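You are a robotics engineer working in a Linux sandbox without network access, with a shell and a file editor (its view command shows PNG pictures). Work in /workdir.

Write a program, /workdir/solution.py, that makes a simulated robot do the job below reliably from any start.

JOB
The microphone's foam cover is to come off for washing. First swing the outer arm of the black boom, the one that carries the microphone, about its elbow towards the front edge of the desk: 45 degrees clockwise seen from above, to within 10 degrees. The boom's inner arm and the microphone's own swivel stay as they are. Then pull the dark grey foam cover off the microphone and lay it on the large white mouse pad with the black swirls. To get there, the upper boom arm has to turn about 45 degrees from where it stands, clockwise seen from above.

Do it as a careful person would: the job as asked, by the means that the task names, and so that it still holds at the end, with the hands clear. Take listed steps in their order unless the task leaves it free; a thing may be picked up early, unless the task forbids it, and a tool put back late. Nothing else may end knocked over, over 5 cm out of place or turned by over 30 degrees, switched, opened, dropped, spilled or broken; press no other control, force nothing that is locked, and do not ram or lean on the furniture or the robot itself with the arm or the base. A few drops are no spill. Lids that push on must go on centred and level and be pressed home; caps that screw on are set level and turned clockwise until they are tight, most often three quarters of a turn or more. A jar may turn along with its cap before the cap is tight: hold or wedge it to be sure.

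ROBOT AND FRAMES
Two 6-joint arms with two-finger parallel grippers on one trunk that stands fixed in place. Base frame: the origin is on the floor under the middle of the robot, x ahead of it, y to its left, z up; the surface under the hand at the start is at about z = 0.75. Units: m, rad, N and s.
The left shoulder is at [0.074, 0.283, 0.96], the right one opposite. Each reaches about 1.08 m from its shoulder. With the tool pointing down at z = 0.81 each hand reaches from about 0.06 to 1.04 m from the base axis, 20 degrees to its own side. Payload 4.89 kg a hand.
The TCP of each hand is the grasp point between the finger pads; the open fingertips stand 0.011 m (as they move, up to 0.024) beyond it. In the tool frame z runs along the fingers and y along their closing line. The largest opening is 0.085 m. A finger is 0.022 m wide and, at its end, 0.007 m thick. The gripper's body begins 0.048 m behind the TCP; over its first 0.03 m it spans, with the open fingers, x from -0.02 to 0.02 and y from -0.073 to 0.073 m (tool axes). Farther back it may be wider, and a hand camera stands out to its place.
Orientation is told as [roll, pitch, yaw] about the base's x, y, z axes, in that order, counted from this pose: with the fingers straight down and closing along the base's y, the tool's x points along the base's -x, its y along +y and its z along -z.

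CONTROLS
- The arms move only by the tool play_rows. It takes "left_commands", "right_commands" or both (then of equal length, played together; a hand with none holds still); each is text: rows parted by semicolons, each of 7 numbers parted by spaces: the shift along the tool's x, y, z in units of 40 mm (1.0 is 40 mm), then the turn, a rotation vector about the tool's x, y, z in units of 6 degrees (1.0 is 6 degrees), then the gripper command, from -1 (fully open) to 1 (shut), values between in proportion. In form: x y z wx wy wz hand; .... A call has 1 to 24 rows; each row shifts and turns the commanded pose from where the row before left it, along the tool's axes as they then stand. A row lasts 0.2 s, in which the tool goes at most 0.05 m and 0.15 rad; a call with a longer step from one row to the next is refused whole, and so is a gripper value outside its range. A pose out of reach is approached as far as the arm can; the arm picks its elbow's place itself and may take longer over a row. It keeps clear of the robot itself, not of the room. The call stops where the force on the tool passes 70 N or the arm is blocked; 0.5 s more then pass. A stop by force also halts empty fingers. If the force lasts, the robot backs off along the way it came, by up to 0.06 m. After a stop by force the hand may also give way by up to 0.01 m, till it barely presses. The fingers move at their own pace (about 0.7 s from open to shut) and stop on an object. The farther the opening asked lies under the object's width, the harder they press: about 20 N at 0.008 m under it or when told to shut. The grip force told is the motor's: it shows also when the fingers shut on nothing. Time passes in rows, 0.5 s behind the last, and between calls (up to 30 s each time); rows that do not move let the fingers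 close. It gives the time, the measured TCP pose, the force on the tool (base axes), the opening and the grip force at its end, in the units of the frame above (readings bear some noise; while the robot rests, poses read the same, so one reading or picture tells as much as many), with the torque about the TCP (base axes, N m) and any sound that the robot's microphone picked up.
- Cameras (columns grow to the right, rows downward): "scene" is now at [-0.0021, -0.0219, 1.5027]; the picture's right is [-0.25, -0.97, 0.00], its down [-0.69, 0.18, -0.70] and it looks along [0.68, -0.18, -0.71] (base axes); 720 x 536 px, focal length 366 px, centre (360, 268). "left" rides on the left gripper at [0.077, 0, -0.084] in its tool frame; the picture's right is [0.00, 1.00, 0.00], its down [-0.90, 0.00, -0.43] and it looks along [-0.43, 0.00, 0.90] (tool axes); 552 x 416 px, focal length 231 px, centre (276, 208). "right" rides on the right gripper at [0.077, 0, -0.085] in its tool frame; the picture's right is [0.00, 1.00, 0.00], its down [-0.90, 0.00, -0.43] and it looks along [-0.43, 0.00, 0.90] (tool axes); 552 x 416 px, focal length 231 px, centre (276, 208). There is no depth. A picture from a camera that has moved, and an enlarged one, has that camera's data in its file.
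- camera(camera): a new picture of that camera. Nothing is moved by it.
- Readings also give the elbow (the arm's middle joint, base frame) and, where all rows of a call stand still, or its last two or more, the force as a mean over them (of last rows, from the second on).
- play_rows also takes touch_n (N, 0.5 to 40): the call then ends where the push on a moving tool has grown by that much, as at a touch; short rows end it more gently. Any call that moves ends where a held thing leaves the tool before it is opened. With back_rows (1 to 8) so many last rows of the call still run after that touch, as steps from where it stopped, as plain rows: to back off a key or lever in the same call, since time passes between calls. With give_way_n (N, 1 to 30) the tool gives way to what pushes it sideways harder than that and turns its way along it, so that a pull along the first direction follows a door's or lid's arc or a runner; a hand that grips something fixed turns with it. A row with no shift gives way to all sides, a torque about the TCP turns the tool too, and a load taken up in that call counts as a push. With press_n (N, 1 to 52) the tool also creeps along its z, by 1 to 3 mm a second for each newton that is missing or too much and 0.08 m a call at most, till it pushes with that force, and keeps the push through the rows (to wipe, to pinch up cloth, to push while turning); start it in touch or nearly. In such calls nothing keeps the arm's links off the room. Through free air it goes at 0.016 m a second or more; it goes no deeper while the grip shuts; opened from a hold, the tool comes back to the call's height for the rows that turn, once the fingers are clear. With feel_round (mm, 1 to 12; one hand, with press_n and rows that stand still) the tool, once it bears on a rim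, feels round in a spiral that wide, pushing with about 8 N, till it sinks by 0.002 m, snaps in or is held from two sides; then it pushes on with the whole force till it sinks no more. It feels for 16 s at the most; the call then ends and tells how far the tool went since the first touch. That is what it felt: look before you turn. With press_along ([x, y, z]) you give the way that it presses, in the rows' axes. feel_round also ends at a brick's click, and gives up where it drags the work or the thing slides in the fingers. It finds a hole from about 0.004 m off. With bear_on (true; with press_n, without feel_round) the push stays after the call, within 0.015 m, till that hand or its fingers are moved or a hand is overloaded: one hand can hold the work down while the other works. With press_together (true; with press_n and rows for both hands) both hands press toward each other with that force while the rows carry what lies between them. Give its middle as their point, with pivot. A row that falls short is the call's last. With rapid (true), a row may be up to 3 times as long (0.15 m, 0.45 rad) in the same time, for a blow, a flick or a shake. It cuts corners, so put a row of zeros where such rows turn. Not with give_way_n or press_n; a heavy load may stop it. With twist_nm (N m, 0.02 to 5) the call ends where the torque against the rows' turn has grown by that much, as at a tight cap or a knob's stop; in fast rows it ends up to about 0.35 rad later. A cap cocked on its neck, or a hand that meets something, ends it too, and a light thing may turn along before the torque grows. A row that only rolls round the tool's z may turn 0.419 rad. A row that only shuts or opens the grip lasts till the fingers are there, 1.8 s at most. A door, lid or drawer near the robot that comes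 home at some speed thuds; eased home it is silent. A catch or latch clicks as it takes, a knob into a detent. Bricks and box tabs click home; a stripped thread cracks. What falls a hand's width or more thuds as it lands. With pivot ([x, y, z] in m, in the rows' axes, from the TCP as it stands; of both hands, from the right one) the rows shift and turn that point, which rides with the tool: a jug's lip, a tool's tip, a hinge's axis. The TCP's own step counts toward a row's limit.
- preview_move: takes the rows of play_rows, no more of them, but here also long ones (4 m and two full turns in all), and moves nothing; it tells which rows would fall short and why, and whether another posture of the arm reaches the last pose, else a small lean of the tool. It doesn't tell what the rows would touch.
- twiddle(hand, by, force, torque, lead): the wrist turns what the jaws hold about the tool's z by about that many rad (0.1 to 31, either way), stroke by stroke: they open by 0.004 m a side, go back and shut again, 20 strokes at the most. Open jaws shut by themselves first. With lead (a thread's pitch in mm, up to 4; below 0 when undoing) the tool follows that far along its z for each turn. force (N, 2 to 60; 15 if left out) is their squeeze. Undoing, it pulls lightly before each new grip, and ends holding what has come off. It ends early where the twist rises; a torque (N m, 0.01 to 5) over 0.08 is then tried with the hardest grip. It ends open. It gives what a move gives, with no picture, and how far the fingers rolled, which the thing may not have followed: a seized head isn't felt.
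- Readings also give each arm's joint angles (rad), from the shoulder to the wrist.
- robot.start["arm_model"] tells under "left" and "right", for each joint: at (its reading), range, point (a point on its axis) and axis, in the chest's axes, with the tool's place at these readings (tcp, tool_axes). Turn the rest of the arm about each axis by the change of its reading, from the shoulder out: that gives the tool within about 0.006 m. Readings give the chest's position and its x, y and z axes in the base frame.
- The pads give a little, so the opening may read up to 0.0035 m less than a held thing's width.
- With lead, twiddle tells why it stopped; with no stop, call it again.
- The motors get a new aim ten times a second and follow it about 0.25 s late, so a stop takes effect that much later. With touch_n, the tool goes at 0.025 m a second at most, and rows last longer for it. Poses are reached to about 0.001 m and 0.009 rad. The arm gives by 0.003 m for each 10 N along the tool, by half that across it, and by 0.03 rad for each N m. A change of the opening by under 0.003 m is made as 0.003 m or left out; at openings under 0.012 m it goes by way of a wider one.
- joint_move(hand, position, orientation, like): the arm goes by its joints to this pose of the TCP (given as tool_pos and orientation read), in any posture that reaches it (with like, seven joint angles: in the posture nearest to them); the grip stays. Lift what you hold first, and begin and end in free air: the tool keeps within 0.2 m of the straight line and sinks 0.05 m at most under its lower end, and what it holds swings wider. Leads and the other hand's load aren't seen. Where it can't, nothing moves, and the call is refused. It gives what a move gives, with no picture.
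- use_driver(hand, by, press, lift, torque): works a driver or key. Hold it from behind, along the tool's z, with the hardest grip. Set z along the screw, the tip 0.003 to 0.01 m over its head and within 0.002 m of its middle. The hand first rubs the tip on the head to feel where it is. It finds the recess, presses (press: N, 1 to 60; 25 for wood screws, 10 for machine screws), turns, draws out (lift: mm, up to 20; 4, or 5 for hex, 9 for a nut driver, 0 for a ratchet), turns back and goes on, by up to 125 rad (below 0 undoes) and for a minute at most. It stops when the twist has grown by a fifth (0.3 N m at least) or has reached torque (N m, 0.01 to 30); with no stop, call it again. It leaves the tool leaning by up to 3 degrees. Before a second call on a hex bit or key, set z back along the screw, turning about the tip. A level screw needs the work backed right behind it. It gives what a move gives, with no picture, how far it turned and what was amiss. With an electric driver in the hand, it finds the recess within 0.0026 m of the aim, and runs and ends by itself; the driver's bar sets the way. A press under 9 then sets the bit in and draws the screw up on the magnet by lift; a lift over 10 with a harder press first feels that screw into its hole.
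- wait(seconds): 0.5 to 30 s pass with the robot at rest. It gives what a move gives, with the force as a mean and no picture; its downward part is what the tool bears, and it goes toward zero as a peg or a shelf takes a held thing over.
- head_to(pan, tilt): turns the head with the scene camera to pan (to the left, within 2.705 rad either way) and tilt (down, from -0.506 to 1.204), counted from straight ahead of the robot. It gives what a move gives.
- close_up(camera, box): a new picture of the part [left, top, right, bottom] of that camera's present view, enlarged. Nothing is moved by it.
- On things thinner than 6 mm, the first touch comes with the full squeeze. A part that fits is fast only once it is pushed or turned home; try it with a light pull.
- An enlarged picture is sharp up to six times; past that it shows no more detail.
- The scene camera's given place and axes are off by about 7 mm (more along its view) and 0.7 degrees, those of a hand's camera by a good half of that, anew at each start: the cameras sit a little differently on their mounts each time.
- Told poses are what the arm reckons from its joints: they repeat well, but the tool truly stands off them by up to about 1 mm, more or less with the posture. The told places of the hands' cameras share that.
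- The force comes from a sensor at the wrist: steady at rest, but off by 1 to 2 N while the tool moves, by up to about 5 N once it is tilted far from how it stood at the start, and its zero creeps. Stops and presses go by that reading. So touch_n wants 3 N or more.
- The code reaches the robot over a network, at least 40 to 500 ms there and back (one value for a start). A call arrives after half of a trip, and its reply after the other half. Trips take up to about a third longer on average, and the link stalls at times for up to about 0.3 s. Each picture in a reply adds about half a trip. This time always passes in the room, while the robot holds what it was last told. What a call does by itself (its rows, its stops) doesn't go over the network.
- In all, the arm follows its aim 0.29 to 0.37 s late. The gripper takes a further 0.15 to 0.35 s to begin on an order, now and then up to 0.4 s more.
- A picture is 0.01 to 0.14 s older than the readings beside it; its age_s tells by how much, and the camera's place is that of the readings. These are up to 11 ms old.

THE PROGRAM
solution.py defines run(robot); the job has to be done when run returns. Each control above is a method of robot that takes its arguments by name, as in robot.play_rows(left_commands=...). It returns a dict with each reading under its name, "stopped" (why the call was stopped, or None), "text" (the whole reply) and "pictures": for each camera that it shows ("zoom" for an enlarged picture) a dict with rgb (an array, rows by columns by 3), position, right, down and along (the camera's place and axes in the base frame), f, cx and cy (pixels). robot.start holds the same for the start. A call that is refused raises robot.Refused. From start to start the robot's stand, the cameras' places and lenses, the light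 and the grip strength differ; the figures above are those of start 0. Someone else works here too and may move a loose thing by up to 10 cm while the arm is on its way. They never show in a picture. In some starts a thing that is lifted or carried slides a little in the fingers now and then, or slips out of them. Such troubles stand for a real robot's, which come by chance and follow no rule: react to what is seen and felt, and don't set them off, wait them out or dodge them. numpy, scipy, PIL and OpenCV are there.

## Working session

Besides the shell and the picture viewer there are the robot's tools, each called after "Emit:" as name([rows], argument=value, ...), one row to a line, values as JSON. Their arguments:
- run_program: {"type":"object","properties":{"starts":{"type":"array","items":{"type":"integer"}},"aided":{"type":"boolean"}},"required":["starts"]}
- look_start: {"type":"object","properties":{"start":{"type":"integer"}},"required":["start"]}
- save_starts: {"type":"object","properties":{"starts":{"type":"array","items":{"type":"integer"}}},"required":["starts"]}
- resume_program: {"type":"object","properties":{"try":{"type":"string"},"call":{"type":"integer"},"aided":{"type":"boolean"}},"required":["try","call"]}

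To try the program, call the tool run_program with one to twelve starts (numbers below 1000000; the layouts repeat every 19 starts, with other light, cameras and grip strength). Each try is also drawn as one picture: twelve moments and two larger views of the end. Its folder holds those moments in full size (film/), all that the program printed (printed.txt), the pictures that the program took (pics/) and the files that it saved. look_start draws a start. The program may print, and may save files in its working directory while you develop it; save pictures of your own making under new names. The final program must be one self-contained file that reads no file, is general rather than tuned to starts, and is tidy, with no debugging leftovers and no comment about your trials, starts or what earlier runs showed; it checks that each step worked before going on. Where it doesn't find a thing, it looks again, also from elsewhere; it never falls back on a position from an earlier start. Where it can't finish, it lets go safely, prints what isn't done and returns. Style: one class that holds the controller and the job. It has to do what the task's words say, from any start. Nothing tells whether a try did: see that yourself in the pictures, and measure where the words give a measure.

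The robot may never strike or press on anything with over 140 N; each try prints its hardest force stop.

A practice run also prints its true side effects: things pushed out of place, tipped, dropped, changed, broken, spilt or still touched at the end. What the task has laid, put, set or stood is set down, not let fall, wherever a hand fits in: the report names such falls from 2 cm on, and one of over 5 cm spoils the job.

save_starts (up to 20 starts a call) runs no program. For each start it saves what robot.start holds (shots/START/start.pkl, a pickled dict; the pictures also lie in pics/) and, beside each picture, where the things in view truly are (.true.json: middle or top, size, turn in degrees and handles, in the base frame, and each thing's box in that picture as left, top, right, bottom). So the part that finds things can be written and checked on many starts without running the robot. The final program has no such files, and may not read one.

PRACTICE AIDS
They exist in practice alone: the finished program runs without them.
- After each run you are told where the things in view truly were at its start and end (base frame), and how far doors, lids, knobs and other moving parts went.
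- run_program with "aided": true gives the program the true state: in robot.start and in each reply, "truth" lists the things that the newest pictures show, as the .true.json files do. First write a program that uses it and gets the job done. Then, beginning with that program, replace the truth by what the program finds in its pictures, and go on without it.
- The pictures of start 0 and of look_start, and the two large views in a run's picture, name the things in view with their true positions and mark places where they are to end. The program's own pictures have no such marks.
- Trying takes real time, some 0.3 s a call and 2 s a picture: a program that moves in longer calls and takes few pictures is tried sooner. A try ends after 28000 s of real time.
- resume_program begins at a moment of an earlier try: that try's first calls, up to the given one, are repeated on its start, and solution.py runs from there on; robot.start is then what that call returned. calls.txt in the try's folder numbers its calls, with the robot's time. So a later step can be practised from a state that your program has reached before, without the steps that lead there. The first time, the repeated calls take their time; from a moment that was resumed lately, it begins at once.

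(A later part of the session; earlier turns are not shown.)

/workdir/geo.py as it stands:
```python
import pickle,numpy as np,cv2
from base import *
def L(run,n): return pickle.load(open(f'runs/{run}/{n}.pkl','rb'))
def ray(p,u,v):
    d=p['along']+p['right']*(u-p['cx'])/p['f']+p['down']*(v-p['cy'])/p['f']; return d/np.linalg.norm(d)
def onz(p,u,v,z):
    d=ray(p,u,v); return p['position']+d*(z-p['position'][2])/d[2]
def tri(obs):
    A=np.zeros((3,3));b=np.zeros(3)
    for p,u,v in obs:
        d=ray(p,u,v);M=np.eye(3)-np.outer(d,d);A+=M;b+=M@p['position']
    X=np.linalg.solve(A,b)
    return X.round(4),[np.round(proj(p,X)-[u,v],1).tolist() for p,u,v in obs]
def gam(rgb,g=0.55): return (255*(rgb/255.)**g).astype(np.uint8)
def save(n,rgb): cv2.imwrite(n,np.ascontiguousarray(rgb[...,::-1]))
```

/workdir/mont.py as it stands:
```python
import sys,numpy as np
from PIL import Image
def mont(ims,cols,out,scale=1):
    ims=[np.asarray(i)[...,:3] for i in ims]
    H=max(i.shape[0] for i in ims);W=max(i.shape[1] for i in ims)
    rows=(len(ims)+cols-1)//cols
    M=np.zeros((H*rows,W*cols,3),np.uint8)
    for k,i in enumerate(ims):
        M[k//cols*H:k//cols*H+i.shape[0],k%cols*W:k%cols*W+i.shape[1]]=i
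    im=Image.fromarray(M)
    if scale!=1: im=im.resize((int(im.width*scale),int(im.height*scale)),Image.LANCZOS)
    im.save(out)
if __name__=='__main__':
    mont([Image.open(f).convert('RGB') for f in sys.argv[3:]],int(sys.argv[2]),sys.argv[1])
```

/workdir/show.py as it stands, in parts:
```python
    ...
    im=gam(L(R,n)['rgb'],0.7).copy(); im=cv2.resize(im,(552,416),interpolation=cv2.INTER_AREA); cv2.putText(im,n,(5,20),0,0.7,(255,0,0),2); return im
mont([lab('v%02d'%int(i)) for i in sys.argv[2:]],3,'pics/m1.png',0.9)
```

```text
truly, at the start (base frame, m): upper boom arm middle [0.771, 0.102, 0.902], turned to 0.0 degrees (shut 0.0, open 60.0); foam windscreen middle [0.66, -0.126, 1.011], turned -88.0 degrees; mouse pad surface top [0.76, -0.459, 0.754], turned -90.0 degrees; hand call key middle [0.643, 0.325, 1.194], slid to -0.0 (shut 0.0, open 0.002); leave call key middle [0.642, 0.326, 1.219], slid to -0.0 (shut 0.0, open 0.002); next call key middle [0.643, 0.325, 1.175], slid to -0.0 (shut 0.0, open 0.002); script speed dial middle [0.688, 0.305, 1.245], turned to 200.0 degrees (shut 0.0, open 270.0); stream volume dial middle [0.693, 0.311, 1.214], turned to 200.0 degrees (shut 0.0, open 270.0); fill light dial middle [0.683, 0.299, 1.276], turned to 200.0 degrees (shut 0.0, open 270.0); alert volume dial middle [0.698, 0.317, 1.183], turned to 200.0 degrees (shut 0.0, open 270.0); key light dial middle [0.678, 0.293, 1.307], turned to 200.0 degrees (shut 0.0, open 270.0); cam on deck key middle [0.749, 0.272, 1.229], slid to -0.0 (shut 0.0, open 0.002); key light deck key middle [0.745, 0.267, 1.253], slid to -0.0 (shut 0.0, open 0.002); alert deck key middle [0.752, 0.276, 1.206], slid to -0.0 (shut 0.0, open 0.002); guest deck key middle [0.741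, 0.263, 1.277], slid to -0.0 (shut 0.0, open 0.002); go live deck key middle [0.756, 0.281, 1.182], slid to -0.0 (shut 0.0, open 0.002)
truly, at the end (base frame, m): upper boom arm middle [0.694, 0.225, 0.902], turned to 44.9 degrees (shut 0.0, open 60.0); foam windscreen middle [0.642, -0.505, 0.783], turned 132.0 degrees; mouse pad surface top [0.76, -0.459, 0.754], turned -90.0 degrees; join call key middle [0.633, 0.351, 1.218], slid to -0.0 (shut 0.0, open 0.002); mute call key middle [0.633, 0.351, 1.193], slid to -0.0 (shut 0.0, open 0.002); share call key middle [0.634, 0.35, 1.174], slid to -0.0 (shut 0.0, open 0.002); leave call key middle [0.642, 0.326, 1.219], slid to -0.0 (shut 0.0, open 0.002); hand call key middle [0.643, 0.325, 1.194], slid to -0.0 (shut 0.0, open 0.002); next call key middle [0.643, 0.325, 1.175], slid to -0.0 (shut 0.0, open 0.002)
truly, parts that move: upper boom arm turns from 0 (shut) to 60 (open) degrees: 0 at the start, 0 to 45 on the way, 44.9 at the end; hand call key slides from 0 (shut) to 2 (open) mm: -0 at the start, -0 to -0 on the way, -0 at the end; leave call key slides from 0 (shut) to 2 (open) mm: -0 at the start, -0 to -0 on the way, -0 at the end; next call key slides from 0 (shut) to 2 (open) mm: -0 at the start, -0 to -0 on the way, -0 at the end; script speed dial turns from 0 (shut) to 270 (open) degrees: 200 at the start, 200 to 200 on the way, 200 at the end; stream volume dial turns from 0 (shut) to 270 (open) degrees: 200 at the start, 200 to 200 on the way, 200 at the end; fill light dial turns from 0 (shut) to 270 (open) degrees: 200 at the start, 200 to 200 on the way, 200 at the end; alert volume dial turns from 0 (shut) to 270 (open) degrees: 200 at the start, 200 to 200 on the way, 200 at the end
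t 54.5 right [0.4091, -0.0247, 1.1087] [0.29, 0.752, -1.681] F [0.3, -2.8, -1.2] T [0.39, -0.11, 0.2] w 0.0851 0.1 J [0.368, -0.246, 0.0, 2.227, 2.651, 1.103, 2.33]
t 57.0 right [0.3925, 0.0536, 1.0325] [1.489, 1.127, -0.601] F [0.7, -3.0, -2.4] T [0.31, -0.3, 0.4] w 0.0851 0.0 J [0.49, 0.545, 0.0, 2.375, 4.451, 1.018, 2.679]
t 62.5 right [0.455, 0.1422, 1.0066] [1.482, 1.137, -0.604] F [0.3, -2.8, -2.7] T [0.33, -0.3, 0.34] w 0.0851 0.1 J [0.606, 0.716, 0.0, 2.053, 4.297, 1.129, 2.69]
grip t 64.5 w 0.06 [0.455 0.142 1.007] ([0.455, 0.143, 1.011], 25, -133.0, array([0.004, 0.002, 0.001]))
pulled t 68.3 w 0.06 [0.406 0.175 1.134] ([0.406, 0.177, 1.138], 25, -133.0, array([0.004, 0.001, 0.001]))
mid t 71.0 w 0.06 [ 0.451 -0.1    1.1  ] ([0.452, -0.097, 1.102], 47, -138.0, array([0.004, 0.001, 0.001]))
over t 74.8 w 0.06 [ 0.638 -0.51   0.864] ([0.642, -0.508, 0.865], 91, 130.0, array([ 0.004,  0.001, -0.001]))
t 74.8 right [0.6385, -0.5101, 0.8645] [0.0, -0.002, -2.401] F [-0.4, -0.5, -0.5] T [0.06, -0.07, 0.0] w 0.06 34.8 J [-0.384, 0.396, 0.0, 1.85, 2.244, 1.573, 2.018]
STOP stopped in row 10 (right hand): the force on the tool changed by as much as was asked; the commanded pose now lies on the row's line, as far along as the tool got
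down t 79.4 w 0.06 [ 0.64  -0.509  0.784] ([0.643, -0.507, 0.783], 90, 132.0, array([0.004, 0.001, 0.001]))
t 79.4 right [0.6397, -0.5087, 0.7836] [0.0, 0.0, -2.401] F [0.0, -0.6, 1.8] T [0.15, -0.03, 0.02] w 0.06 35.1 J [-0.382, 0.538, 0.0, 1.902, 2.442, 1.571, 2.019]
open t 81.0 w 0.0851 [ 0.64  -0.509  0.784] ([0.642, -0.505, 0.783], 90, 132.0, array([ 0.004, -0.001,  0.001]))
up t 82.9 w 0.0851 [ 0.64  -0.509  0.934] ([0.642, -0.505, 0.783], 90, 132.0, array([ 0.004, -0.001,  0.151]))
end t 89.0 w 0.0851 [ 0.33  -0.449  1.2  ] ([0.642, -0.505, 0.783], 90, 132.0, array([-0.31 , -0.055,  0.419]))

start 4: the program ran to its end; ended at 89 s after 49 calls; force stops 0; side effects: none; picture: runs/006_start4/film.png
truly, at the start (base frame, m): upper boom arm middle [0.721, 0.202, 0.902], turned to 0.0 degrees (shut 0.0, open 60.0); foam windscreen middle [0.61, -0.026, 1.011], turned -88.0 degrees; mouse pad surface top [0.71, -0.359, 0.754], turned -90.0 degrees; share call key middle [0.584, 0.45, 1.174], slid to -0.0 (shut 0.0, open 0.002); cam on deck key middle [0.699, 0.372, 1.229], slid to -0.0 (shut 0.0, open 0.002); alert deck key middle [0.702, 0.376, 1.206], slid to -0.0 (shut 0.0, open 0.002); key light deck key middle [0.695, 0.367, 1.253], slid to -0.0 (shut 0.0, open 0.002); go live deck key middle [0.706, 0.381, 1.182], slid to -0.0 (shut 0.0, open 0.002); guest deck key middle [0.691, 0.363, 1.277], slid to -0.0 (shut 0.0, open 0.002); starting deck key middle [0.687, 0.358, 1.301], slid to -0.0 (shut 0.0, open 0.002); cam off deck key middle [0.718, 0.357, 1.23], slid to -0.0 (shut 0.0, open 0.002); quiet deck key middle [0.722, 0.361, 1.206], slid to -0.0 (shut 0.0, open 0.002); fill light deck key middle [0.714, 0.352, 1.253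], slid to -0.0 (shut 0.0, open 0.002); end live deck key middle [0.726, 0.366, 1.182], slid to -0.0 (shut 0.0, open 0.002); desk deck key middle [0.711, 0.348, 1.277], slid to -0.0 (shut 0.0, open 0.002); chat deck key middle [0.707, 0.343, 1.301], slid to -0.0 (shut 0.0, open 0.002)
truly, at the end (base frame, m): upper boom arm middle [0.644, 0.326, 0.902], turned to 45.2 degrees (shut 0.0, open 60.0); foam windscreen middle [0.599, -0.411, 0.783], turned -47.0 degrees; mouse pad surface top [0.71, -0.359, 0.754], turned -90.0 degrees; mute call key middle [0.583, 0.451, 1.193], slid to -0.0 (shut 0.0, open 0.002); join call key middle [0.583, 0.451, 1.218], slid to -0.0 (shut 0.0, open 0.002); share call key middle [0.584, 0.45, 1.174], slid to -0.0 (shut 0.0, open 0.002); hand call key middle [0.593, 0.425, 1.194], slid to -0.0 (shut 0.0, open 0.002); leave call key middle [0.592, 0.426, 1.219], slid to -0.0 (shut 0.0, open 0.002); next call key middle [0.593, 0.425, 1.175], slid to -0.0 (shut 0.0, open 0.002); stream volume dial middle [0.643, 0.411, 1.214], turned to 200.0 degrees (shut 0.0, open 270.0); script speed dial middle [0.638, 0.405, 1.245], turned to 200.0 degrees (shut 0.0, open 270.0); alert volume dial middle [0.648, 0.417, 1.183], turned to 200.0 degrees (shut 0.0, open 270.0); fill light dial middle [0.633, 0.399, 1.276], turned to 200.0 degrees (shut 0.0, open 270.0); key light dial middle [0.628, 0.393, 1.307], turned to 200.0 degrees (shut 0.0, open 270.0); microphone middle [0.426, 0.229, 0.953], turned to 0.5 degrees (shut 0.0, open -45.0); cam on deck key middle [0.699, 0.372, 1.229], slid to -0.0 (shut 0.0, open 0.002)
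truly, parts that move: upper boom arm turns from 0 (shut) to 60 (open) degrees: 0 at the start, 0 to 45.3 on the way, 45.2 at the end; share call key slides from 0 (shut) to 2 (open) mm: -0 at the start, -0 to -0 on the way, -0 at the end; cam on deck key slides from 0 (shut) to 2 (open) mm: -0 at the start, -0 to -0 on the way, -0 at the end; alert deck key slides from 0 (shut) to 2 (open) mm: -0 at the start, -0 to -0 on the way, -0 at the end; key light deck key slides from 0 (shut) to 2 (open) mm: -0 at the start, -0 to -0 on the way, -0 at the end; go live deck key slides from 0 (shut) to 2 (open) mm: -0 at the start, -0 to -0 on the way, -0 at the end; guest deck key slides from 0 (shut) to 2 (open) mm: -0 at the start, -0 to -0 on the way, -0 at the end; starting deck key slides from 0 (shut) to 2 (open) mm: -0 at the start, -0 to -0 on the way, -0 at the end
t 53.8 right [0.3599, 0.078, 1.1106] [0.281, 0.761, -1.693] F [0.8, 0.3, 0.8] T [-0.08, 0.11, 0.08] w 0.0852 0.1 J [0.682, -0.091, 0.0, 2.121, 2.796, 1.307, 2.595]
t 56.2 right [0.3423, 0.1551, 1.0337] [1.485, 1.131, -0.601] F [-0.7, 1.3, 1.2] T [-0.1, 0.09, -0.15] w 0.0852 0.0 J [0.812, 0.599, 0.0, 2.197, 4.327, 1.335, 2.695]
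t 61.6 right [0.4055, 0.2439, 1.0066] [1.489, 1.131, -0.595] F [-2.2, 2.2, 1.6] T [-0.17, 0.12, -0.41] w 0.0852 0.1 J [0.843, 0.785, 0.0, 1.866, 4.185, 1.363, 2.697]
grip t 63.8 w 0.06 [0.406 0.244 1.006] ([0.404, 0.245, 1.011], 25, -134.0, array([0.005, 0.   , 0.   ]))
pulled t 67.7 w 0.06 [0.357 0.278 1.133] ([0.355, 0.279, 1.137], 25, -134.0, array([ 0.005, -0.   ,  0.   ]))
mid t 71.0 w 0.0596 [ 0.448 -0.101  1.1  ] ([0.448, -0.098, 1.104], 47, -134.0, array([ 0.005,  0.001, -0.001]))
over t 74.1 w 0.0328 [ 0.59  -0.41   0.865] ([0.595, -0.406, 0.866], 92, 37.0, array([ 0.006,  0.   , -0.001]))
t 74.1 right [0.5903, -0.4101, 0.8648] [-0.002, -0.002, -2.398] F [0.2, -0.3, -0.5] T [0.04, 0.04, -0.01] w 0.0328 34.6 J [-0.236, 0.288, 0.0, 2.009, 2.295, 1.573, 2.162]
STOP stopped in row 10 (right hand): the force on the tool changed by as much as was asked; the commanded pose now lies on the row's line, as far along as the tool got
down t 78.7 w 0.0328 [ 0.591 -0.408  0.781] ([0.595, -0.405, 0.788], 96, 42.0, array([ 0.005,  0.   , -0.007]))
t 78.7 right [0.5908, -0.4082, 0.7812] [0.0, -0.002, -2.398] F [-0.3, 0.2, 0.6] T [0.02, -0.11, -0.01] w 0.0328 33.7 J [-0.232, 0.452, 0.0, 2.068, 2.52, 1.573, 2.166]
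open t 80.8 w 0.0852 [ 0.591 -0.408  0.781] ([0.599, -0.411, 0.783], 90, -47.0, array([ 0.004,  0.008, -0.002]))
up t 82.5 w 0.0852 [ 0.589 -0.409  0.934] ([0.599, -0.411, 0.783], 90, -47.0, array([0.006, 0.008, 0.151]))
end t 88.4 w 0.0852 [ 0.331 -0.45   1.2  ] ([0.599, -0.411, 0.783], 90, -47.0, array([-0.268,  0.041,  0.417]))

start 5: the program ran to its end; ended at 104 s after 49 calls; force stops 0; side effects: none; picture: runs/006_start5/film.png
truly, at the start (base frame, m): upper boom arm middle [0.721, 0.152, 0.902], turned to 0.0 degrees (shut 0.0, open 60.0); foam windscreen middle [0.61, -0.076, 1.011], turned -88.0 degrees; mouse pad surface top [0.71, -0.409, 0.754], turned -90.0 degrees; leave call key middle [0.592, 0.376, 1.219], slid to -0.0 (shut 0.0, open 0.002); hand call key middle [0.593, 0.375, 1.194], slid to -0.0 (shut 0.0, open 0.002); next call key middle [0.593, 0.375, 1.175], slid to -0.0 (shut 0.0, open 0.002); join call key middle [0.583, 0.401, 1.218], slid to -0.0 (shut 0.0, open 0.002); stream volume dial middle [0.643, 0.361, 1.214], turned to 200.0 degrees (shut 0.0, open 270.0); alert volume dial middle [0.648, 0.367, 1.183], turned to 200.0 degrees (shut 0.0, open 270.0); key light deck key middle [0.695, 0.317, 1.253], slid to -0.0 (shut 0.0, open 0.002); guest deck key middle [0.691, 0.313, 1.277], slid to -0.0 (shut 0.0, open 0.002); starting deck key middle [0.687, 0.308, 1.301], slid to -0.0 (shut 0.0, open 0.002); fill light deck key middle [0.714, 0.302, 1.253], slid to -0.0 (shut 0.0, open 0.002); desk deck key middle [0.711, 0.298, 1.277], slid to -0.0 (shut 0.0, open 0.002); cam off deck key middle [0.718, 0.307, 1.23], slid to -0.0 (shut 0.0, open 0.002); chat deck key middle [0.707, 0.293, 1.301], slid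 to -0.0 (shut 0.0, open 0.002)
truly, at the end (base frame, m): upper boom arm middle [0.643, 0.277, 0.902], turned to 45.5 degrees (shut 0.0, open 60.0); foam windscreen middle [0.589, -0.451, 0.783], turned 132.0 degrees; mouse pad surface top [0.71, -0.409, 0.754], turned -90.0 degrees; join call key middle [0.583, 0.401, 1.218], slid to -0.0 (shut 0.0, open 0.002); mute call key middle [0.583, 0.401, 1.193], slid to -0.0 (shut 0.0, open 0.002); share call key middle [0.584, 0.4, 1.174], slid to -0.0 (shut 0.0, open 0.002); leave call key middle [0.592, 0.376, 1.219], slid to -0.0 (shut 0.0, open 0.002); hand call key middle [0.593, 0.375, 1.194], slid to -0.0 (shut 0.0, open 0.002); next call key middle [0.593, 0.375, 1.175], slid to -0.0 (shut 0.0, open 0.002); stream volume dial middle [0.643, 0.361, 1.214], turned to 200.0 degrees (shut 0.0, open 270.0); script speed dial middle [0.638, 0.355, 1.245], turned to 200.0 degrees (shut 0.0, open 270.0); alert volume dial middle [0.648, 0.367, 1.183], turned to 200.0 degrees (shut 0.0, open 270.0); fill light dial middle [0.633, 0.349, 1.276], turned to 200.0 degrees (shut 0.0, open 270.0); key light dial middle [0.628, 0.343, 1.307], turned to 200.0 degrees (shut 0.0, open 270.0)
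truly, parts that move: upper boom arm turns from 0 (shut) to 60 (open) degrees: 0 at the start, 0 to 45.6 on the way, 45.5 at the end; leave call key slides from 0 (shut) to 2 (open) mm: -0 at the start, -0 to -0 on the way, -0 at the end; hand call key slides from 0 (shut) to 2 (open) mm: -0 at the start, -0 to -0 on the way, -0 at the end; next call key slides from 0 (shut) to 2 (open) mm: -0 at the start, -0 to -0 on the way, -0 at the end; join call key slides from 0 (shut) to 2 (open) mm: -0 at the start, -0 to -0 on the way, -0 at the end; stream volume dial turns from 0 (shut) to 270 (open) degrees: 200 at the start, 200 to 200 on the way, 200 at the end; alert volume dial turns from 0 (shut) to 270 (open) degrees: 200 at the start, 200 to 200 on the way, 200 at the end; key light deck key slides from 0 (shut) to 2 (open) mm: -0 at the start, -0 to -0 on the way, -0 at the end
t 61.9 right [0.3566, 0.0297, 1.1078] [0.29, 0.752, -1.681] F [-1.6, -1.2, 0.8] T [0.06, -0.14, -0.02] w 0.0852 0.1 J [0.585, -0.208, 0.0, 2.217, 2.747, 1.244, 2.508]
t 65.0 right [0.3393, 0.1087, 1.0334] [1.481, 1.132, -0.608] F [-2.6, 0.3, -1.1] T [0.17, -0.12, -0.22] w 0.0852 0.1 J [0.726, 0.555, 0.0, 2.323, 4.407, 1.25, 2.691]
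t 71.2 right [0.4039, 0.1967, 1.0063] [1.484, 1.133, -0.602] F [-2.8, 0.1, -1.1] T [0.14, -0.13, -0.27] w 0.0852 0.1 J [0.777, 0.735, 0.0, 1.998, 4.266, 1.3, 2.695]
grip t 73.6 w 0.0601 [0.404 0.197 1.006] ([0.403, 0.198, 1.011], 25, -134.0, array([0.005, 0.001, 0.001]))
pulled t 78.2 w 0.0595 [0.354 0.231 1.134] ([0.352, 0.231, 1.138], 25, -131.0, array([ 0.005,  0.   , -0.002]))
mid t 81.8 w 0.0595 [ 0.45  -0.101  1.101] ([0.45, -0.098, 1.105], 47, -135.0, array([ 0.005, -0.   , -0.001]))
over t 86.0 w 0.0584 [ 0.59  -0.459  0.864] ([0.594, -0.456, 0.867], 91, 121.0, array([ 0.005,  0.001, -0.003]))
t 86.0 right [0.5897, -0.4591, 0.8643] [0.002, 0.001, -2.405] F [-0.1, 0.4, 0.0] T [-0.05, -0.02, 0.0] w 0.0584 27.5 J [-0.33, 0.29, 0.0, 2.011, 2.302, 1.571, 2.077]
STOP stopped in row 10 (right hand): the force on the tool changed by as much as was asked; the commanded pose now lies on the row's line, as far along as the tool got
down t 91.2 w 0.0584 [ 0.591 -0.459  0.782] ([0.594, -0.456, 0.784], 90, 128.0, array([ 0.004, -0.   , -0.002]))
t 91.2 right [0.5908, -0.4591, 0.7817] [0.002, 0.001, -2.396] F [-0.5, 0.4, 0.9] T [0.02, -0.1, 0.02] w 0.0584 26.9 J [-0.328, 0.454, 0.0, 2.066, 2.522, 1.569, 2.066]
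open t 93.7 w 0.0852 [ 0.591 -0.459  0.782] ([0.589, -0.451, 0.783], 90, 132.0, array([ 0.004, -0.007, -0.001]))
up t 96.2 w 0.0852 [ 0.59  -0.459  0.934] ([0.589, -0.451, 0.783], 90, 132.0, array([ 0.004, -0.007,  0.151]))
end t 103.1 w 0.0852 [ 0.331 -0.45   1.2  ] ([0.589, -0.451, 0.783], 90, 132.0, array([-0.258, -0.001,  0.417]))

start 6: the program ran to its end; ended at 96 s after 49 calls; force stops 0; side effects: none; picture: runs/006_start6/film.png
truly, at the start (base frame, m): upper boom arm middle [0.721, 0.202, 0.902], turned to 0.0 degrees (shut 0.0, open 60.0); foam windscreen middle [0.61, -0.026, 1.011], turned -88.0 degrees; mouse pad surface top [0.71, -0.359, 0.754], turned -90.0 degrees; share call key middle [0.584, 0.45, 1.174], slid to -0.0 (shut 0.0, open 0.002); next call key middle [0.593, 0.425, 1.175], slid to -0.0 (shut 0.0, open 0.002); hand call key middle [0.593, 0.425, 1.194], slid to -0.0 (shut 0.0, open 0.002); leave call key middle [0.592, 0.426, 1.219], slid to -0.0 (shut 0.0, open 0.002); alert volume dial middle [0.648, 0.417, 1.183], turned to 200.0 degrees (shut 0.0, open 270.0); stream volume dial middle [0.643, 0.411, 1.214], turned to 200.0 degrees (shut 0.0, open 270.0); script speed dial middle [0.638, 0.405, 1.245], turned to 200.0 degrees (shut 0.0, open 270.0); fill light dial middle [0.633, 0.399, 1.276], turned to 200.0 degrees (shut 0.0, open 270.0); key light dial middle [0.628, 0.393, 1.307], turned to 200.0 degrees (shut 0.0, open 270.0); go live deck key middle [0.706, 0.381, 1.182], slid to -0.0 (shut 0.0, open 0.002); alert deck key middle [0.702, 0.376, 1.206], slid to -0.0 (shut 0.0, open 0.002); cam on deck key middle [0.699, 0.372, 1.229], slid to -0.0 (shut 0.0, open 0.002); key light deck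 key middle [0.695, 0.367, 1.253], slid to -0.0 (shut 0.0, open 0.002)
truly, at the end (base frame, m): upper boom arm middle [0.644, 0.324, 0.902], turned to 44.6 degrees (shut 0.0, open 60.0); foam windscreen middle [0.599, -0.411, 0.783], turned -48.0 degrees; mouse pad surface top [0.71, -0.359, 0.754], turned -90.0 degrees; mute call key middle [0.583, 0.451, 1.193], slid to -0.0 (shut 0.0, open 0.002); join call key middle [0.583, 0.451, 1.218], slid to -0.0 (shut 0.0, open 0.002); share call key middle [0.584, 0.45, 1.174], slid to -0.0 (shut 0.0, open 0.002); hand call key middle [0.593, 0.425, 1.194], slid to -0.0 (shut 0.0, open 0.002); leave call key middle [0.592, 0.426, 1.219], slid to -0.0 (shut 0.0, open 0.002); next call key middle [0.593, 0.425, 1.175], slid to -0.0 (shut 0.0, open 0.002); stream volume dial middle [0.643, 0.411, 1.214], turned to 200.0 degrees (shut 0.0, open 270.0); script speed dial middle [0.638, 0.405, 1.245], turned to 200.0 degrees (shut 0.0, open 270.0); alert volume dial middle [0.648, 0.417, 1.183], turned to 200.0 degrees (shut 0.0, open 270.0); fill light dial middle [0.633, 0.399, 1.276], turned to 200.0 degrees (shut 0.0, open 270.0); key light dial middle [0.628, 0.393, 1.307], turned to 200.0 degrees (shut 0.0, open 270.0); microphone middle [0.427, 0.225, 0.953], turned to 0.8 degrees (shut 0.0, open -45.0); cam on deck key middle [0.699, 0.372, 1.229], slid to -0.0 (shut 0.0, open 0.002)
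truly, parts that move: upper boom arm turns from 0 (shut) to 60 (open) degrees: 0 at the start, 0 to 44.7 on the way, 44.6 at the end; share call key slides from 0 (shut) to 2 (open) mm: -0 at the start, -0 to -0 on the way, -0 at the end; next call key slides from 0 (shut) to 2 (open) mm: -0 at the start, -0 to -0 on the way, -0 at the end; hand call key slides from 0 (shut) to 2 (open) mm: -0 at the start, -0 to -0 on the way, -0 at the end; leave call key slides from 0 (shut) to 2 (open) mm: -0 at the start, -0 to -0 on the way, -0 at the end; alert volume dial turns from 0 (shut) to 270 (open) degrees: 200 at the start, 200 to 200 on the way, 200 at the end; stream volume dial turns from 0 (shut) to 270 (open) degrees: 200 at the start, 200 to 200 on the way, 200 at the end; script speed dial turns from 0 (shut) to 270 (open) degrees: 200 at the start, 200 to 200 on the way, 200 at the end
t 57.1 right [0.3602, 0.0732, 1.1079] [0.293, 0.754, -1.686] F [1.1, -0.8, 0.0] T [0.09, 0.15, 0.12] w 0.0851 0.1 J [0.677, -0.098, 0.0, 2.133, 2.8, 1.312, 2.585]
t 59.8 right [0.3432, 0.1514, 1.033] [1.48, 1.136, -0.604] F [0.6, -2.3, -0.7] T [0.11, 0.03, 0.16] w 0.0851 0.0 J [0.803, 0.595, 0.0, 2.206, 4.332, 1.325, 2.698]
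t 65.6 right [0.4073, 0.2396, 1.0067] [1.466, 1.131, -0.614] F [0.3, -2.2, -0.6] T [0.07, 0.04, 0.12] w 0.0851 0.0 J [0.834, 0.775, 0.0, 1.878, 4.178, 1.354, 2.695]
grip t 67.9 w 0.0605 [0.407 0.239 1.007] ([0.406, 0.241, 1.011], 25, -133.0, array([0.005, 0.   , 0.001]))
pulled t 72.1 w 0.0595 [0.358 0.273 1.134] ([0.355, 0.273, 1.138], 25, -129.0, array([ 0.005, -0.   , -0.002]))
mid t 75.6 w 0.0595 [ 0.45 -0.1   1.1 ] ([0.45, -0.097, 1.104], 47, -132.0, array([ 0.005,  0.   , -0.001]))
over t 79.9 w 0.0349 [ 0.591 -0.41   0.864] ([0.594, -0.407, 0.864], 91, 59.0, array([ 0.004,  0.   , -0.   ]))
t 79.9 right [0.5907, -0.4095, 0.864] [0.0, -0.002, -2.396] F [-0.1, -0.1, 0.3] T [0.02, 0.0, 0.0] w 0.0349 27.7 J [-0.234, 0.29, 0.0, 2.009, 2.297, 1.573, 2.161]
STOP stopped in row 10 (right hand): the force on the tool changed by as much as was asked; the commanded pose now lies on the row's line, as far along as the tool got
down t 84.9 w 0.0326 [ 0.591 -0.409  0.782] ([0.594, -0.406, 0.787], 94, 46.0, array([ 0.004,  0.   , -0.005]))
t 84.9 right [0.5907, -0.4088, 0.7816] [0.001, 0.002, -2.403] F [0.2, -0.5, 0.8] T [0.08, 0.0, 0.0] w 0.0326 33.4 J [-0.234, 0.45, 0.0, 2.072, 2.525, 1.571, 2.169]
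open t 87.0 w 0.0851 [ 0.591 -0.409  0.782] ([0.599, -0.411, 0.783], 90, -48.0, array([ 0.005,  0.007, -0.001]))
up t 89.2 w 0.0851 [ 0.59  -0.409  0.934] ([0.599, -0.411, 0.783], 90, -48.0, array([0.005, 0.007, 0.151]))
end t 95.5 w 0.0851 [ 0.331 -0.449  1.2  ] ([0.599, -0.411, 0.783], 90, -48.0, array([-0.267,  0.038,  0.418]))

start 7: the program ran to its end; ended at 86 s after 49 calls; force stops 0; side effects: none; picture: runs/006_start7/film.png
truly, at the start (base frame, m): upper boom arm middle [0.721, 0.152, 0.902], turned to 0.0 degrees (shut 0.0, open 60.0); foam windscreen middle [0.61, -0.076, 1.011], turned -88.0 degrees; mouse pad surface top [0.71, -0.409, 0.754], turned -90.0 degrees; hand call key middle [0.593, 0.375, 1.194], slid to -0.0 (shut 0.0, open 0.002); mute call key middle [0.583, 0.401, 1.193], slid to -0.0 (shut 0.0, open 0.002); cam on deck key middle [0.699, 0.322, 1.229], slid to -0.0 (shut 0.0, open 0.002); key light deck key middle [0.695, 0.317, 1.253], slid to -0.0 (shut 0.0, open 0.002); alert deck key middle [0.702, 0.326, 1.206], slid to -0.0 (shut 0.0, open 0.002); guest deck key middle [0.691, 0.313, 1.277], slid to -0.0 (shut 0.0, open 0.002); go live deck key middle [0.706, 0.331, 1.182], slid to -0.0 (shut 0.0, open 0.002); starting deck key middle [0.687, 0.308, 1.301], slid to -0.0 (shut 0.0, open 0.002); cam off deck key middle [0.718, 0.307, 1.23], slid to -0.0 (shut 0.0, open 0.002); fill light deck key middle [0.714, 0.302, 1.253], slid to -0.0 (shut 0.0, open 0.002); quiet deck key middle [0.722, 0.311, 1.206], slid to -0.0 (shut 0.0, open 0.002); desk deck key middle [0.711, 0.298, 1.277], slid to -0.0 (shut 0.0, open 0.002); end live deck key middle [0.726, 0.316, 1.182], slid to -0.0 (shut 0.0,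 open 0.002)
truly, at the end (base frame, m): upper boom arm middle [0.643, 0.275, 0.902], turned to 44.7 degrees (shut 0.0, open 60.0); foam windscreen middle [0.592, -0.454, 0.783], turned 132.0 degrees; mouse pad surface top [0.71, -0.409, 0.754], turned -90.0 degrees; mute call key middle [0.583, 0.401, 1.193], slid to -0.0 (shut 0.0, open 0.002); join call key middle [0.583, 0.401, 1.218], slid to -0.0 (shut 0.0, open 0.002); share call key middle [0.584, 0.4, 1.174], slid to -0.0 (shut 0.0, open 0.002); hand call key middle [0.593, 0.375, 1.194], slid to -0.0 (shut 0.0, open 0.002); leave call key middle [0.592, 0.376, 1.219], slid to -0.0 (shut 0.0, open 0.002); next call key middle [0.593, 0.375, 1.175], slid to -0.0 (shut 0.0, open 0.002); stream volume dial middle [0.643, 0.361, 1.214], turned to 200.0 degrees (shut 0.0, open 270.0); script speed dial middle [0.638, 0.355, 1.245], turned to 200.0 degrees (shut 0.0, open 270.0); alert volume dial middle [0.648, 0.367, 1.183], turned to 200.0 degrees (shut 0.0, open 270.0); fill light dial middle [0.633, 0.349, 1.276], turned to 200.0 degrees (shut 0.0, open 270.0); key light dial middle [0.628, 0.343, 1.307], turned to 200.0 degrees (shut 0.0, open 270.0)
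truly, parts that move: upper boom arm turns from 0 (shut) to 60 (open) degrees: 0 at the start, 0 to 44.9 on the way, 44.7 at the end; hand call key slides from 0 (shut) to 2 (open) mm: -0 at the start, -0 to -0 on the way, -0 at the end; mute call key slides from 0 (shut) to 2 (open) mm: -0 at the start, -0 to -0 on the way, -0 at the end; cam on deck key slides from 0 (shut) to 2 (open) mm: -0 at the start, -0 to -0 on the way, -0 at the end; key light deck key slides from 0 (shut) to 2 (open) mm: -0 at the start, -0 to -0 on the way, -0 at the end; alert deck key slides from 0 (shut) to 2 (open) mm: -0 at the start, -0 to -0 on the way, -0 at the end; guest deck key slides from 0 (shut) to 2 (open) mm: -0 at the start, -0 to -0 on the way, -0 at the end; go live deck key slides from 0 (shut) to 2 (open) mm: -0 at the start, -0 to -0 on the way, -0 at the end
t 52.4 right [0.3604, 0.025, 1.1091] [0.29, 0.754, -1.686] F [-1.2, 0.2, -1.9] T [0.17, -0.29, -0.09] w 0.0851 0.0 J [0.567, -0.216, 0.0, 2.22, 2.742, 1.236, 2.501]
t 54.7 right [0.3441, 0.1025, 1.0346] [1.478, 1.134, -0.609] F [-0.4, 1.3, -6.3] T [0.82, -0.63, -0.11] w 0.0851 0.2 J [0.702, 0.546, 0.0, 2.334, 4.409, 1.227, 2.693]
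t 60.1 right [0.4068, 0.191, 1.0067] [1.491, 1.129, -0.597] F [-0.8, 0.7, -6.5] T [0.84, -0.66, -0.12] w 0.0851 0.1 J [0.764, 0.733, 0.0, 2.009, 4.276, 1.288, 2.691]
grip t 62.2 w 0.0598 [0.407 0.191 1.007] ([0.405, 0.192, 1.011], 25, -133.0, array([0.005, 0.   , 0.   ]))
pulled t 66.0 w 0.0598 [0.357 0.224 1.133] ([0.356, 0.225, 1.137], 25, -133.0, array([ 0.004,  0.   , -0.   ]))
mid t 68.9 w 0.0598 [ 0.449 -0.101  1.101] ([0.45, -0.097, 1.104], 47, -138.0, array([0.005, 0.   , 0.   ]))
over t 72.3 w 0.0598 [ 0.592 -0.459  0.865] ([0.595, -0.456, 0.865], 91, 130.0, array([ 0.005, -0.   ,  0.   ]))
t 72.3 right [0.5917, -0.4591, 0.8654] [0.003, 0.001, -2.394] F [-0.9, 0.6, -0.1] T [-0.1, -0.11, 0.0] w 0.0598 20.7 J [-0.326, 0.29, 0.0, 2.007, 2.302, 1.573, 2.066]
STOP stopped in row 10 (right hand): the force on the tool changed by as much as was asked; the commanded pose now lies on the row's line, as far along as the tool got
down t 76.8 w 0.0598 [ 0.59  -0.459  0.783] ([0.594, -0.455, 0.783], 90, 131.0, array([ 0.005, -0.   ,  0.   ]))
t 76.8 right [0.5901, -0.4586, 0.7832] [0.005, 0.0, -2.403] F [-0.3, 0.1, 1.0] T [-0.04, -0.09, -0.02] w 0.0598 20.8 J [-0.326, 0.449, 0.0, 2.068, 2.52, 1.574, 2.077]
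open t 78.3 w 0.0851 [ 0.59  -0.459  0.783] ([0.592, -0.454, 0.783], 90, 132.0, array([ 0.005, -0.002,  0.   ]))
up t 80.0 w 0.0851 [ 0.591 -0.46   0.934] ([0.592, -0.454, 0.783], 90, 132.0, array([ 0.004, -0.003,  0.151]))
end t 86.0 w 0.0851 [ 0.33 -0.45  1.2 ] ([0.592, -0.454, 0.783], 90, 132.0, array([-0.264, -0.001,  0.416]))

start 8: the program ran to its end; ended at 86 s after 49 calls; force stops 0; side effects: none; picture: runs/006_start8/film.png
truly, at the start (base frame, m): upper boom arm middle [0.721, 0.202, 0.902], turned to 0.0 degrees (shut 0.0, open 60.0); foam windscreen middle [0.61, -0.026, 1.011], turned -88.0 degrees; mouse pad surface top [0.71, -0.359, 0.754], turned -90.0 degrees; leave call key middle [0.592, 0.426, 1.219], slid to -0.0 (shut 0.0, open 0.002); join call key middle [0.583, 0.451, 1.218], slid to -0.0 (shut 0.0, open 0.002); hand call key middle [0.593, 0.425, 1.194], slid to -0.0 (shut 0.0, open 0.002); mute call key middle [0.583, 0.451, 1.193], slid to -0.0 (shut 0.0, open 0.002); next call key middle [0.593, 0.425, 1.175], slid to -0.0 (shut 0.0, open 0.002); share call key middle [0.584, 0.45, 1.174], slid to -0.0 (shut 0.0, open 0.002); key light dial middle [0.628, 0.393, 1.307], turned to 200.0 degrees (shut 0.0, open 270.0); fill light dial middle [0.633, 0.399, 1.276], turned to 200.0 degrees (shut 0.0, open 270.0); script speed dial middle [0.638, 0.405, 1.245], turned to 200.0 degrees (shut 0.0, open 270.0); stream volume dial middle [0.643, 0.411, 1.214], turned to 200.0 degrees (shut 0.0, open 270.0); alert volume dial middle [0.648, 0.417, 1.183], turned to 200.0 degrees (shut 0.0, open 270.0); starting deck key middle [0.687, 0.358, 1.301], slid to -0.0 (shut 0.0, open 0.002); guest deck key middle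 [0.691, 0.363, 1.277], slid to -0.0 (shut 0.0, open 0.002)
truly, at the end (base frame, m): upper boom arm middle [0.644, 0.325, 0.902], turned to 44.7 degrees (shut 0.0, open 60.0); foam windscreen middle [0.6, -0.413, 0.783], turned -47.0 degrees; mouse pad surface top [0.71, -0.359, 0.754], turned -90.0 degrees; mute call key middle [0.583, 0.451, 1.193], slid to -0.0 (shut 0.0, open 0.002); join call key middle [0.583, 0.451, 1.218], slid to -0.0 (shut 0.0, open 0.002); share call key middle [0.584, 0.45, 1.174], slid to -0.0 (shut 0.0, open 0.002); hand call key middle [0.593, 0.425, 1.194], slid to -0.0 (shut 0.0, open 0.002); leave call key middle [0.592, 0.426, 1.219], slid to -0.0 (shut 0.0, open 0.002); next call key middle [0.593, 0.425, 1.175], slid to -0.0 (shut 0.0, open 0.002); stream volume dial middle [0.643, 0.411, 1.214], turned to 200.0 degrees (shut 0.0, open 270.0); script speed dial middle [0.638, 0.405, 1.245], turned to 200.0 degrees (shut 0.0, open 270.0); alert volume dial middle [0.648, 0.417, 1.183], turned to 200.0 degrees (shut 0.0, open 270.0); fill light dial middle [0.633, 0.399, 1.276], turned to 200.0 degrees (shut 0.0, open 270.0); key light dial middle [0.628, 0.393, 1.307], turned to 200.0 degrees (shut 0.0, open 270.0); microphone middle [0.427, 0.226, 0.953], turned to 0.2 degrees (shut 0.0, open -45.0); cam on deck key middle [0.699, 0.372, 1.229], slid to -0.0 (shut 0.0, open 0.002)
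truly, parts that move: upper boom arm turns from 0 (shut) to 60 (open) degrees: 0 at the start, 0 to 44.7 on the way, 44.7 at the end; leave call key slides from 0 (shut) to 2 (open) mm: -0 at the start, -0 to -0 on the way, -0 at the end; join call key slides from 0 (shut) to 2 (open) mm: -0 at the start, -0 to -0 on the way, -0 at the end; hand call key slides from 0 (shut) to 2 (open) mm: -0 at the start, -0 to -0 on the way, -0 at the end; mute call key slides from 0 (shut) to 2 (open) mm: -0 at the start, -0 to -0 on the way, -0 at the end; next call key slides from 0 (shut) to 2 (open) mm: -0 at the start, -0 to -0 on the way, -0 at the end; share call key slides from 0 (shut) to 2 (open) mm: -0 at the start, -0 to -0 on the way, -0 at the end; key light dial turns from 0 (shut) to 270 (open) degrees: 200 at the start, 200 to 200 on the way, 200 at the end
t 51.6 right [0.3603, 0.0732, 1.1097] [0.288, 0.763, -1.684] F [1.3, 0.1, 0.5] T [-0.08, 0.19, 0.07] w 0.0852 0.1 J [0.674, -0.099, 0.0, 2.133, 2.801, 1.302, 2.585]
t 53.9 right [0.3441, 0.1501, 1.0333] [1.472, 1.128, -0.62] F [2.6, 0.9, 1.2] T [-0.21, 0.13, 0.14] w 0.0852 0.1 J [0.805, 0.59, 0.0, 2.21, 4.327, 1.335, 2.69]
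t 59.3 right [0.406, 0.2389, 1.0063] [1.473, 1.128, -0.609] F [3.0, 0.5, 1.1] T [-0.19, 0.11, 0.21] w 0.0852 0.1 J [0.836, 0.775, 0.0, 1.881, 4.185, 1.356, 2.691]
grip t 62.0 w 0.06 [0.406 0.239 1.007] ([0.405, 0.24, 1.011], 25, -133.0, array([0.004, 0.   , 0.   ]))
pulled t 65.7 w 0.06 [0.357 0.272 1.132] ([0.356, 0.274, 1.136], 25, -133.0, array([ 0.004, -0.   ,  0.001]))
mid t 68.7 w 0.0592 [ 0.449 -0.101  1.099] ([0.449, -0.098, 1.103], 47, -131.0, array([ 0.005, -0.   , -0.001]))
over t 71.7 w 0.0584 [ 0.59  -0.409  0.864] ([0.594, -0.407, 0.866], 91, 122.0, array([ 0.004,  0.001, -0.002]))
t 71.7 right [0.5905, -0.4092, 0.8645] [-0.002, -0.002, -2.396] F [0.4, 0.1, 0.7] T [-0.01, 0.07, 0.01] w 0.0584 33.8 J [-0.234, 0.29, 0.0, 2.009, 2.295, 1.571, 2.162]
STOP stopped in row 10 (right hand): the force on the tool changed by as much as was asked; the commanded pose now lies on the row's line, as far along as the tool got
down t 76.2 w 0.058 [ 0.591 -0.409  0.781] ([0.594, -0.406, 0.784], 90, 131.0, array([ 0.004, -0.   , -0.003]))
t 76.2 right [0.5909, -0.409, 0.7814] [0.0, 0.0, -2.4] F [0.3, 0.1, 0.1] T [-0.02, 0.05, 0.01] w 0.058 32.2 J [-0.234, 0.452, 0.0, 2.068, 2.519, 1.571, 2.164]
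open t 77.8 w 0.0852 [ 0.591 -0.409  0.783] ([0.6, -0.413, 0.783], 90, -47.0, array([ 0.004,  0.009, -0.   ]))
up t 79.5 w 0.0852 [ 0.589 -0.409  0.933] ([0.6, -0.413, 0.783], 90, -47.0, array([0.005, 0.01 , 0.15 ]))
end t 85.3 w 0.0852 [ 0.33  -0.45   1.199] ([0.6, -0.413, 0.783], 90, -47.0, array([-0.271,  0.037,  0.415]))
```

```bash
cd /workdir; python3 - <<'E'
from geo import *
from mont import mont
def lab(R,n):
    im=gam(L(R,n)['rgb'],0.7).copy(); im=cv2.resize(im,(552,416),interpolation=cv2.INTER_AREA); cv2.putText(im,R[-6:]+n,(5,20),0,0.7,(255,0,0),2); return im
mont([lab('006_start4','v%02d'%i) for i in [12,13,14,15,16]]+[lab('006_start3','v%02d'%i) for i in [13]]+[lab('006_start6','v%02d'%i) for i in [13,14]]+[lab('006_start5','v13')],3,'pics/m1.png',0.85)
E
```

```text
(no output)
```

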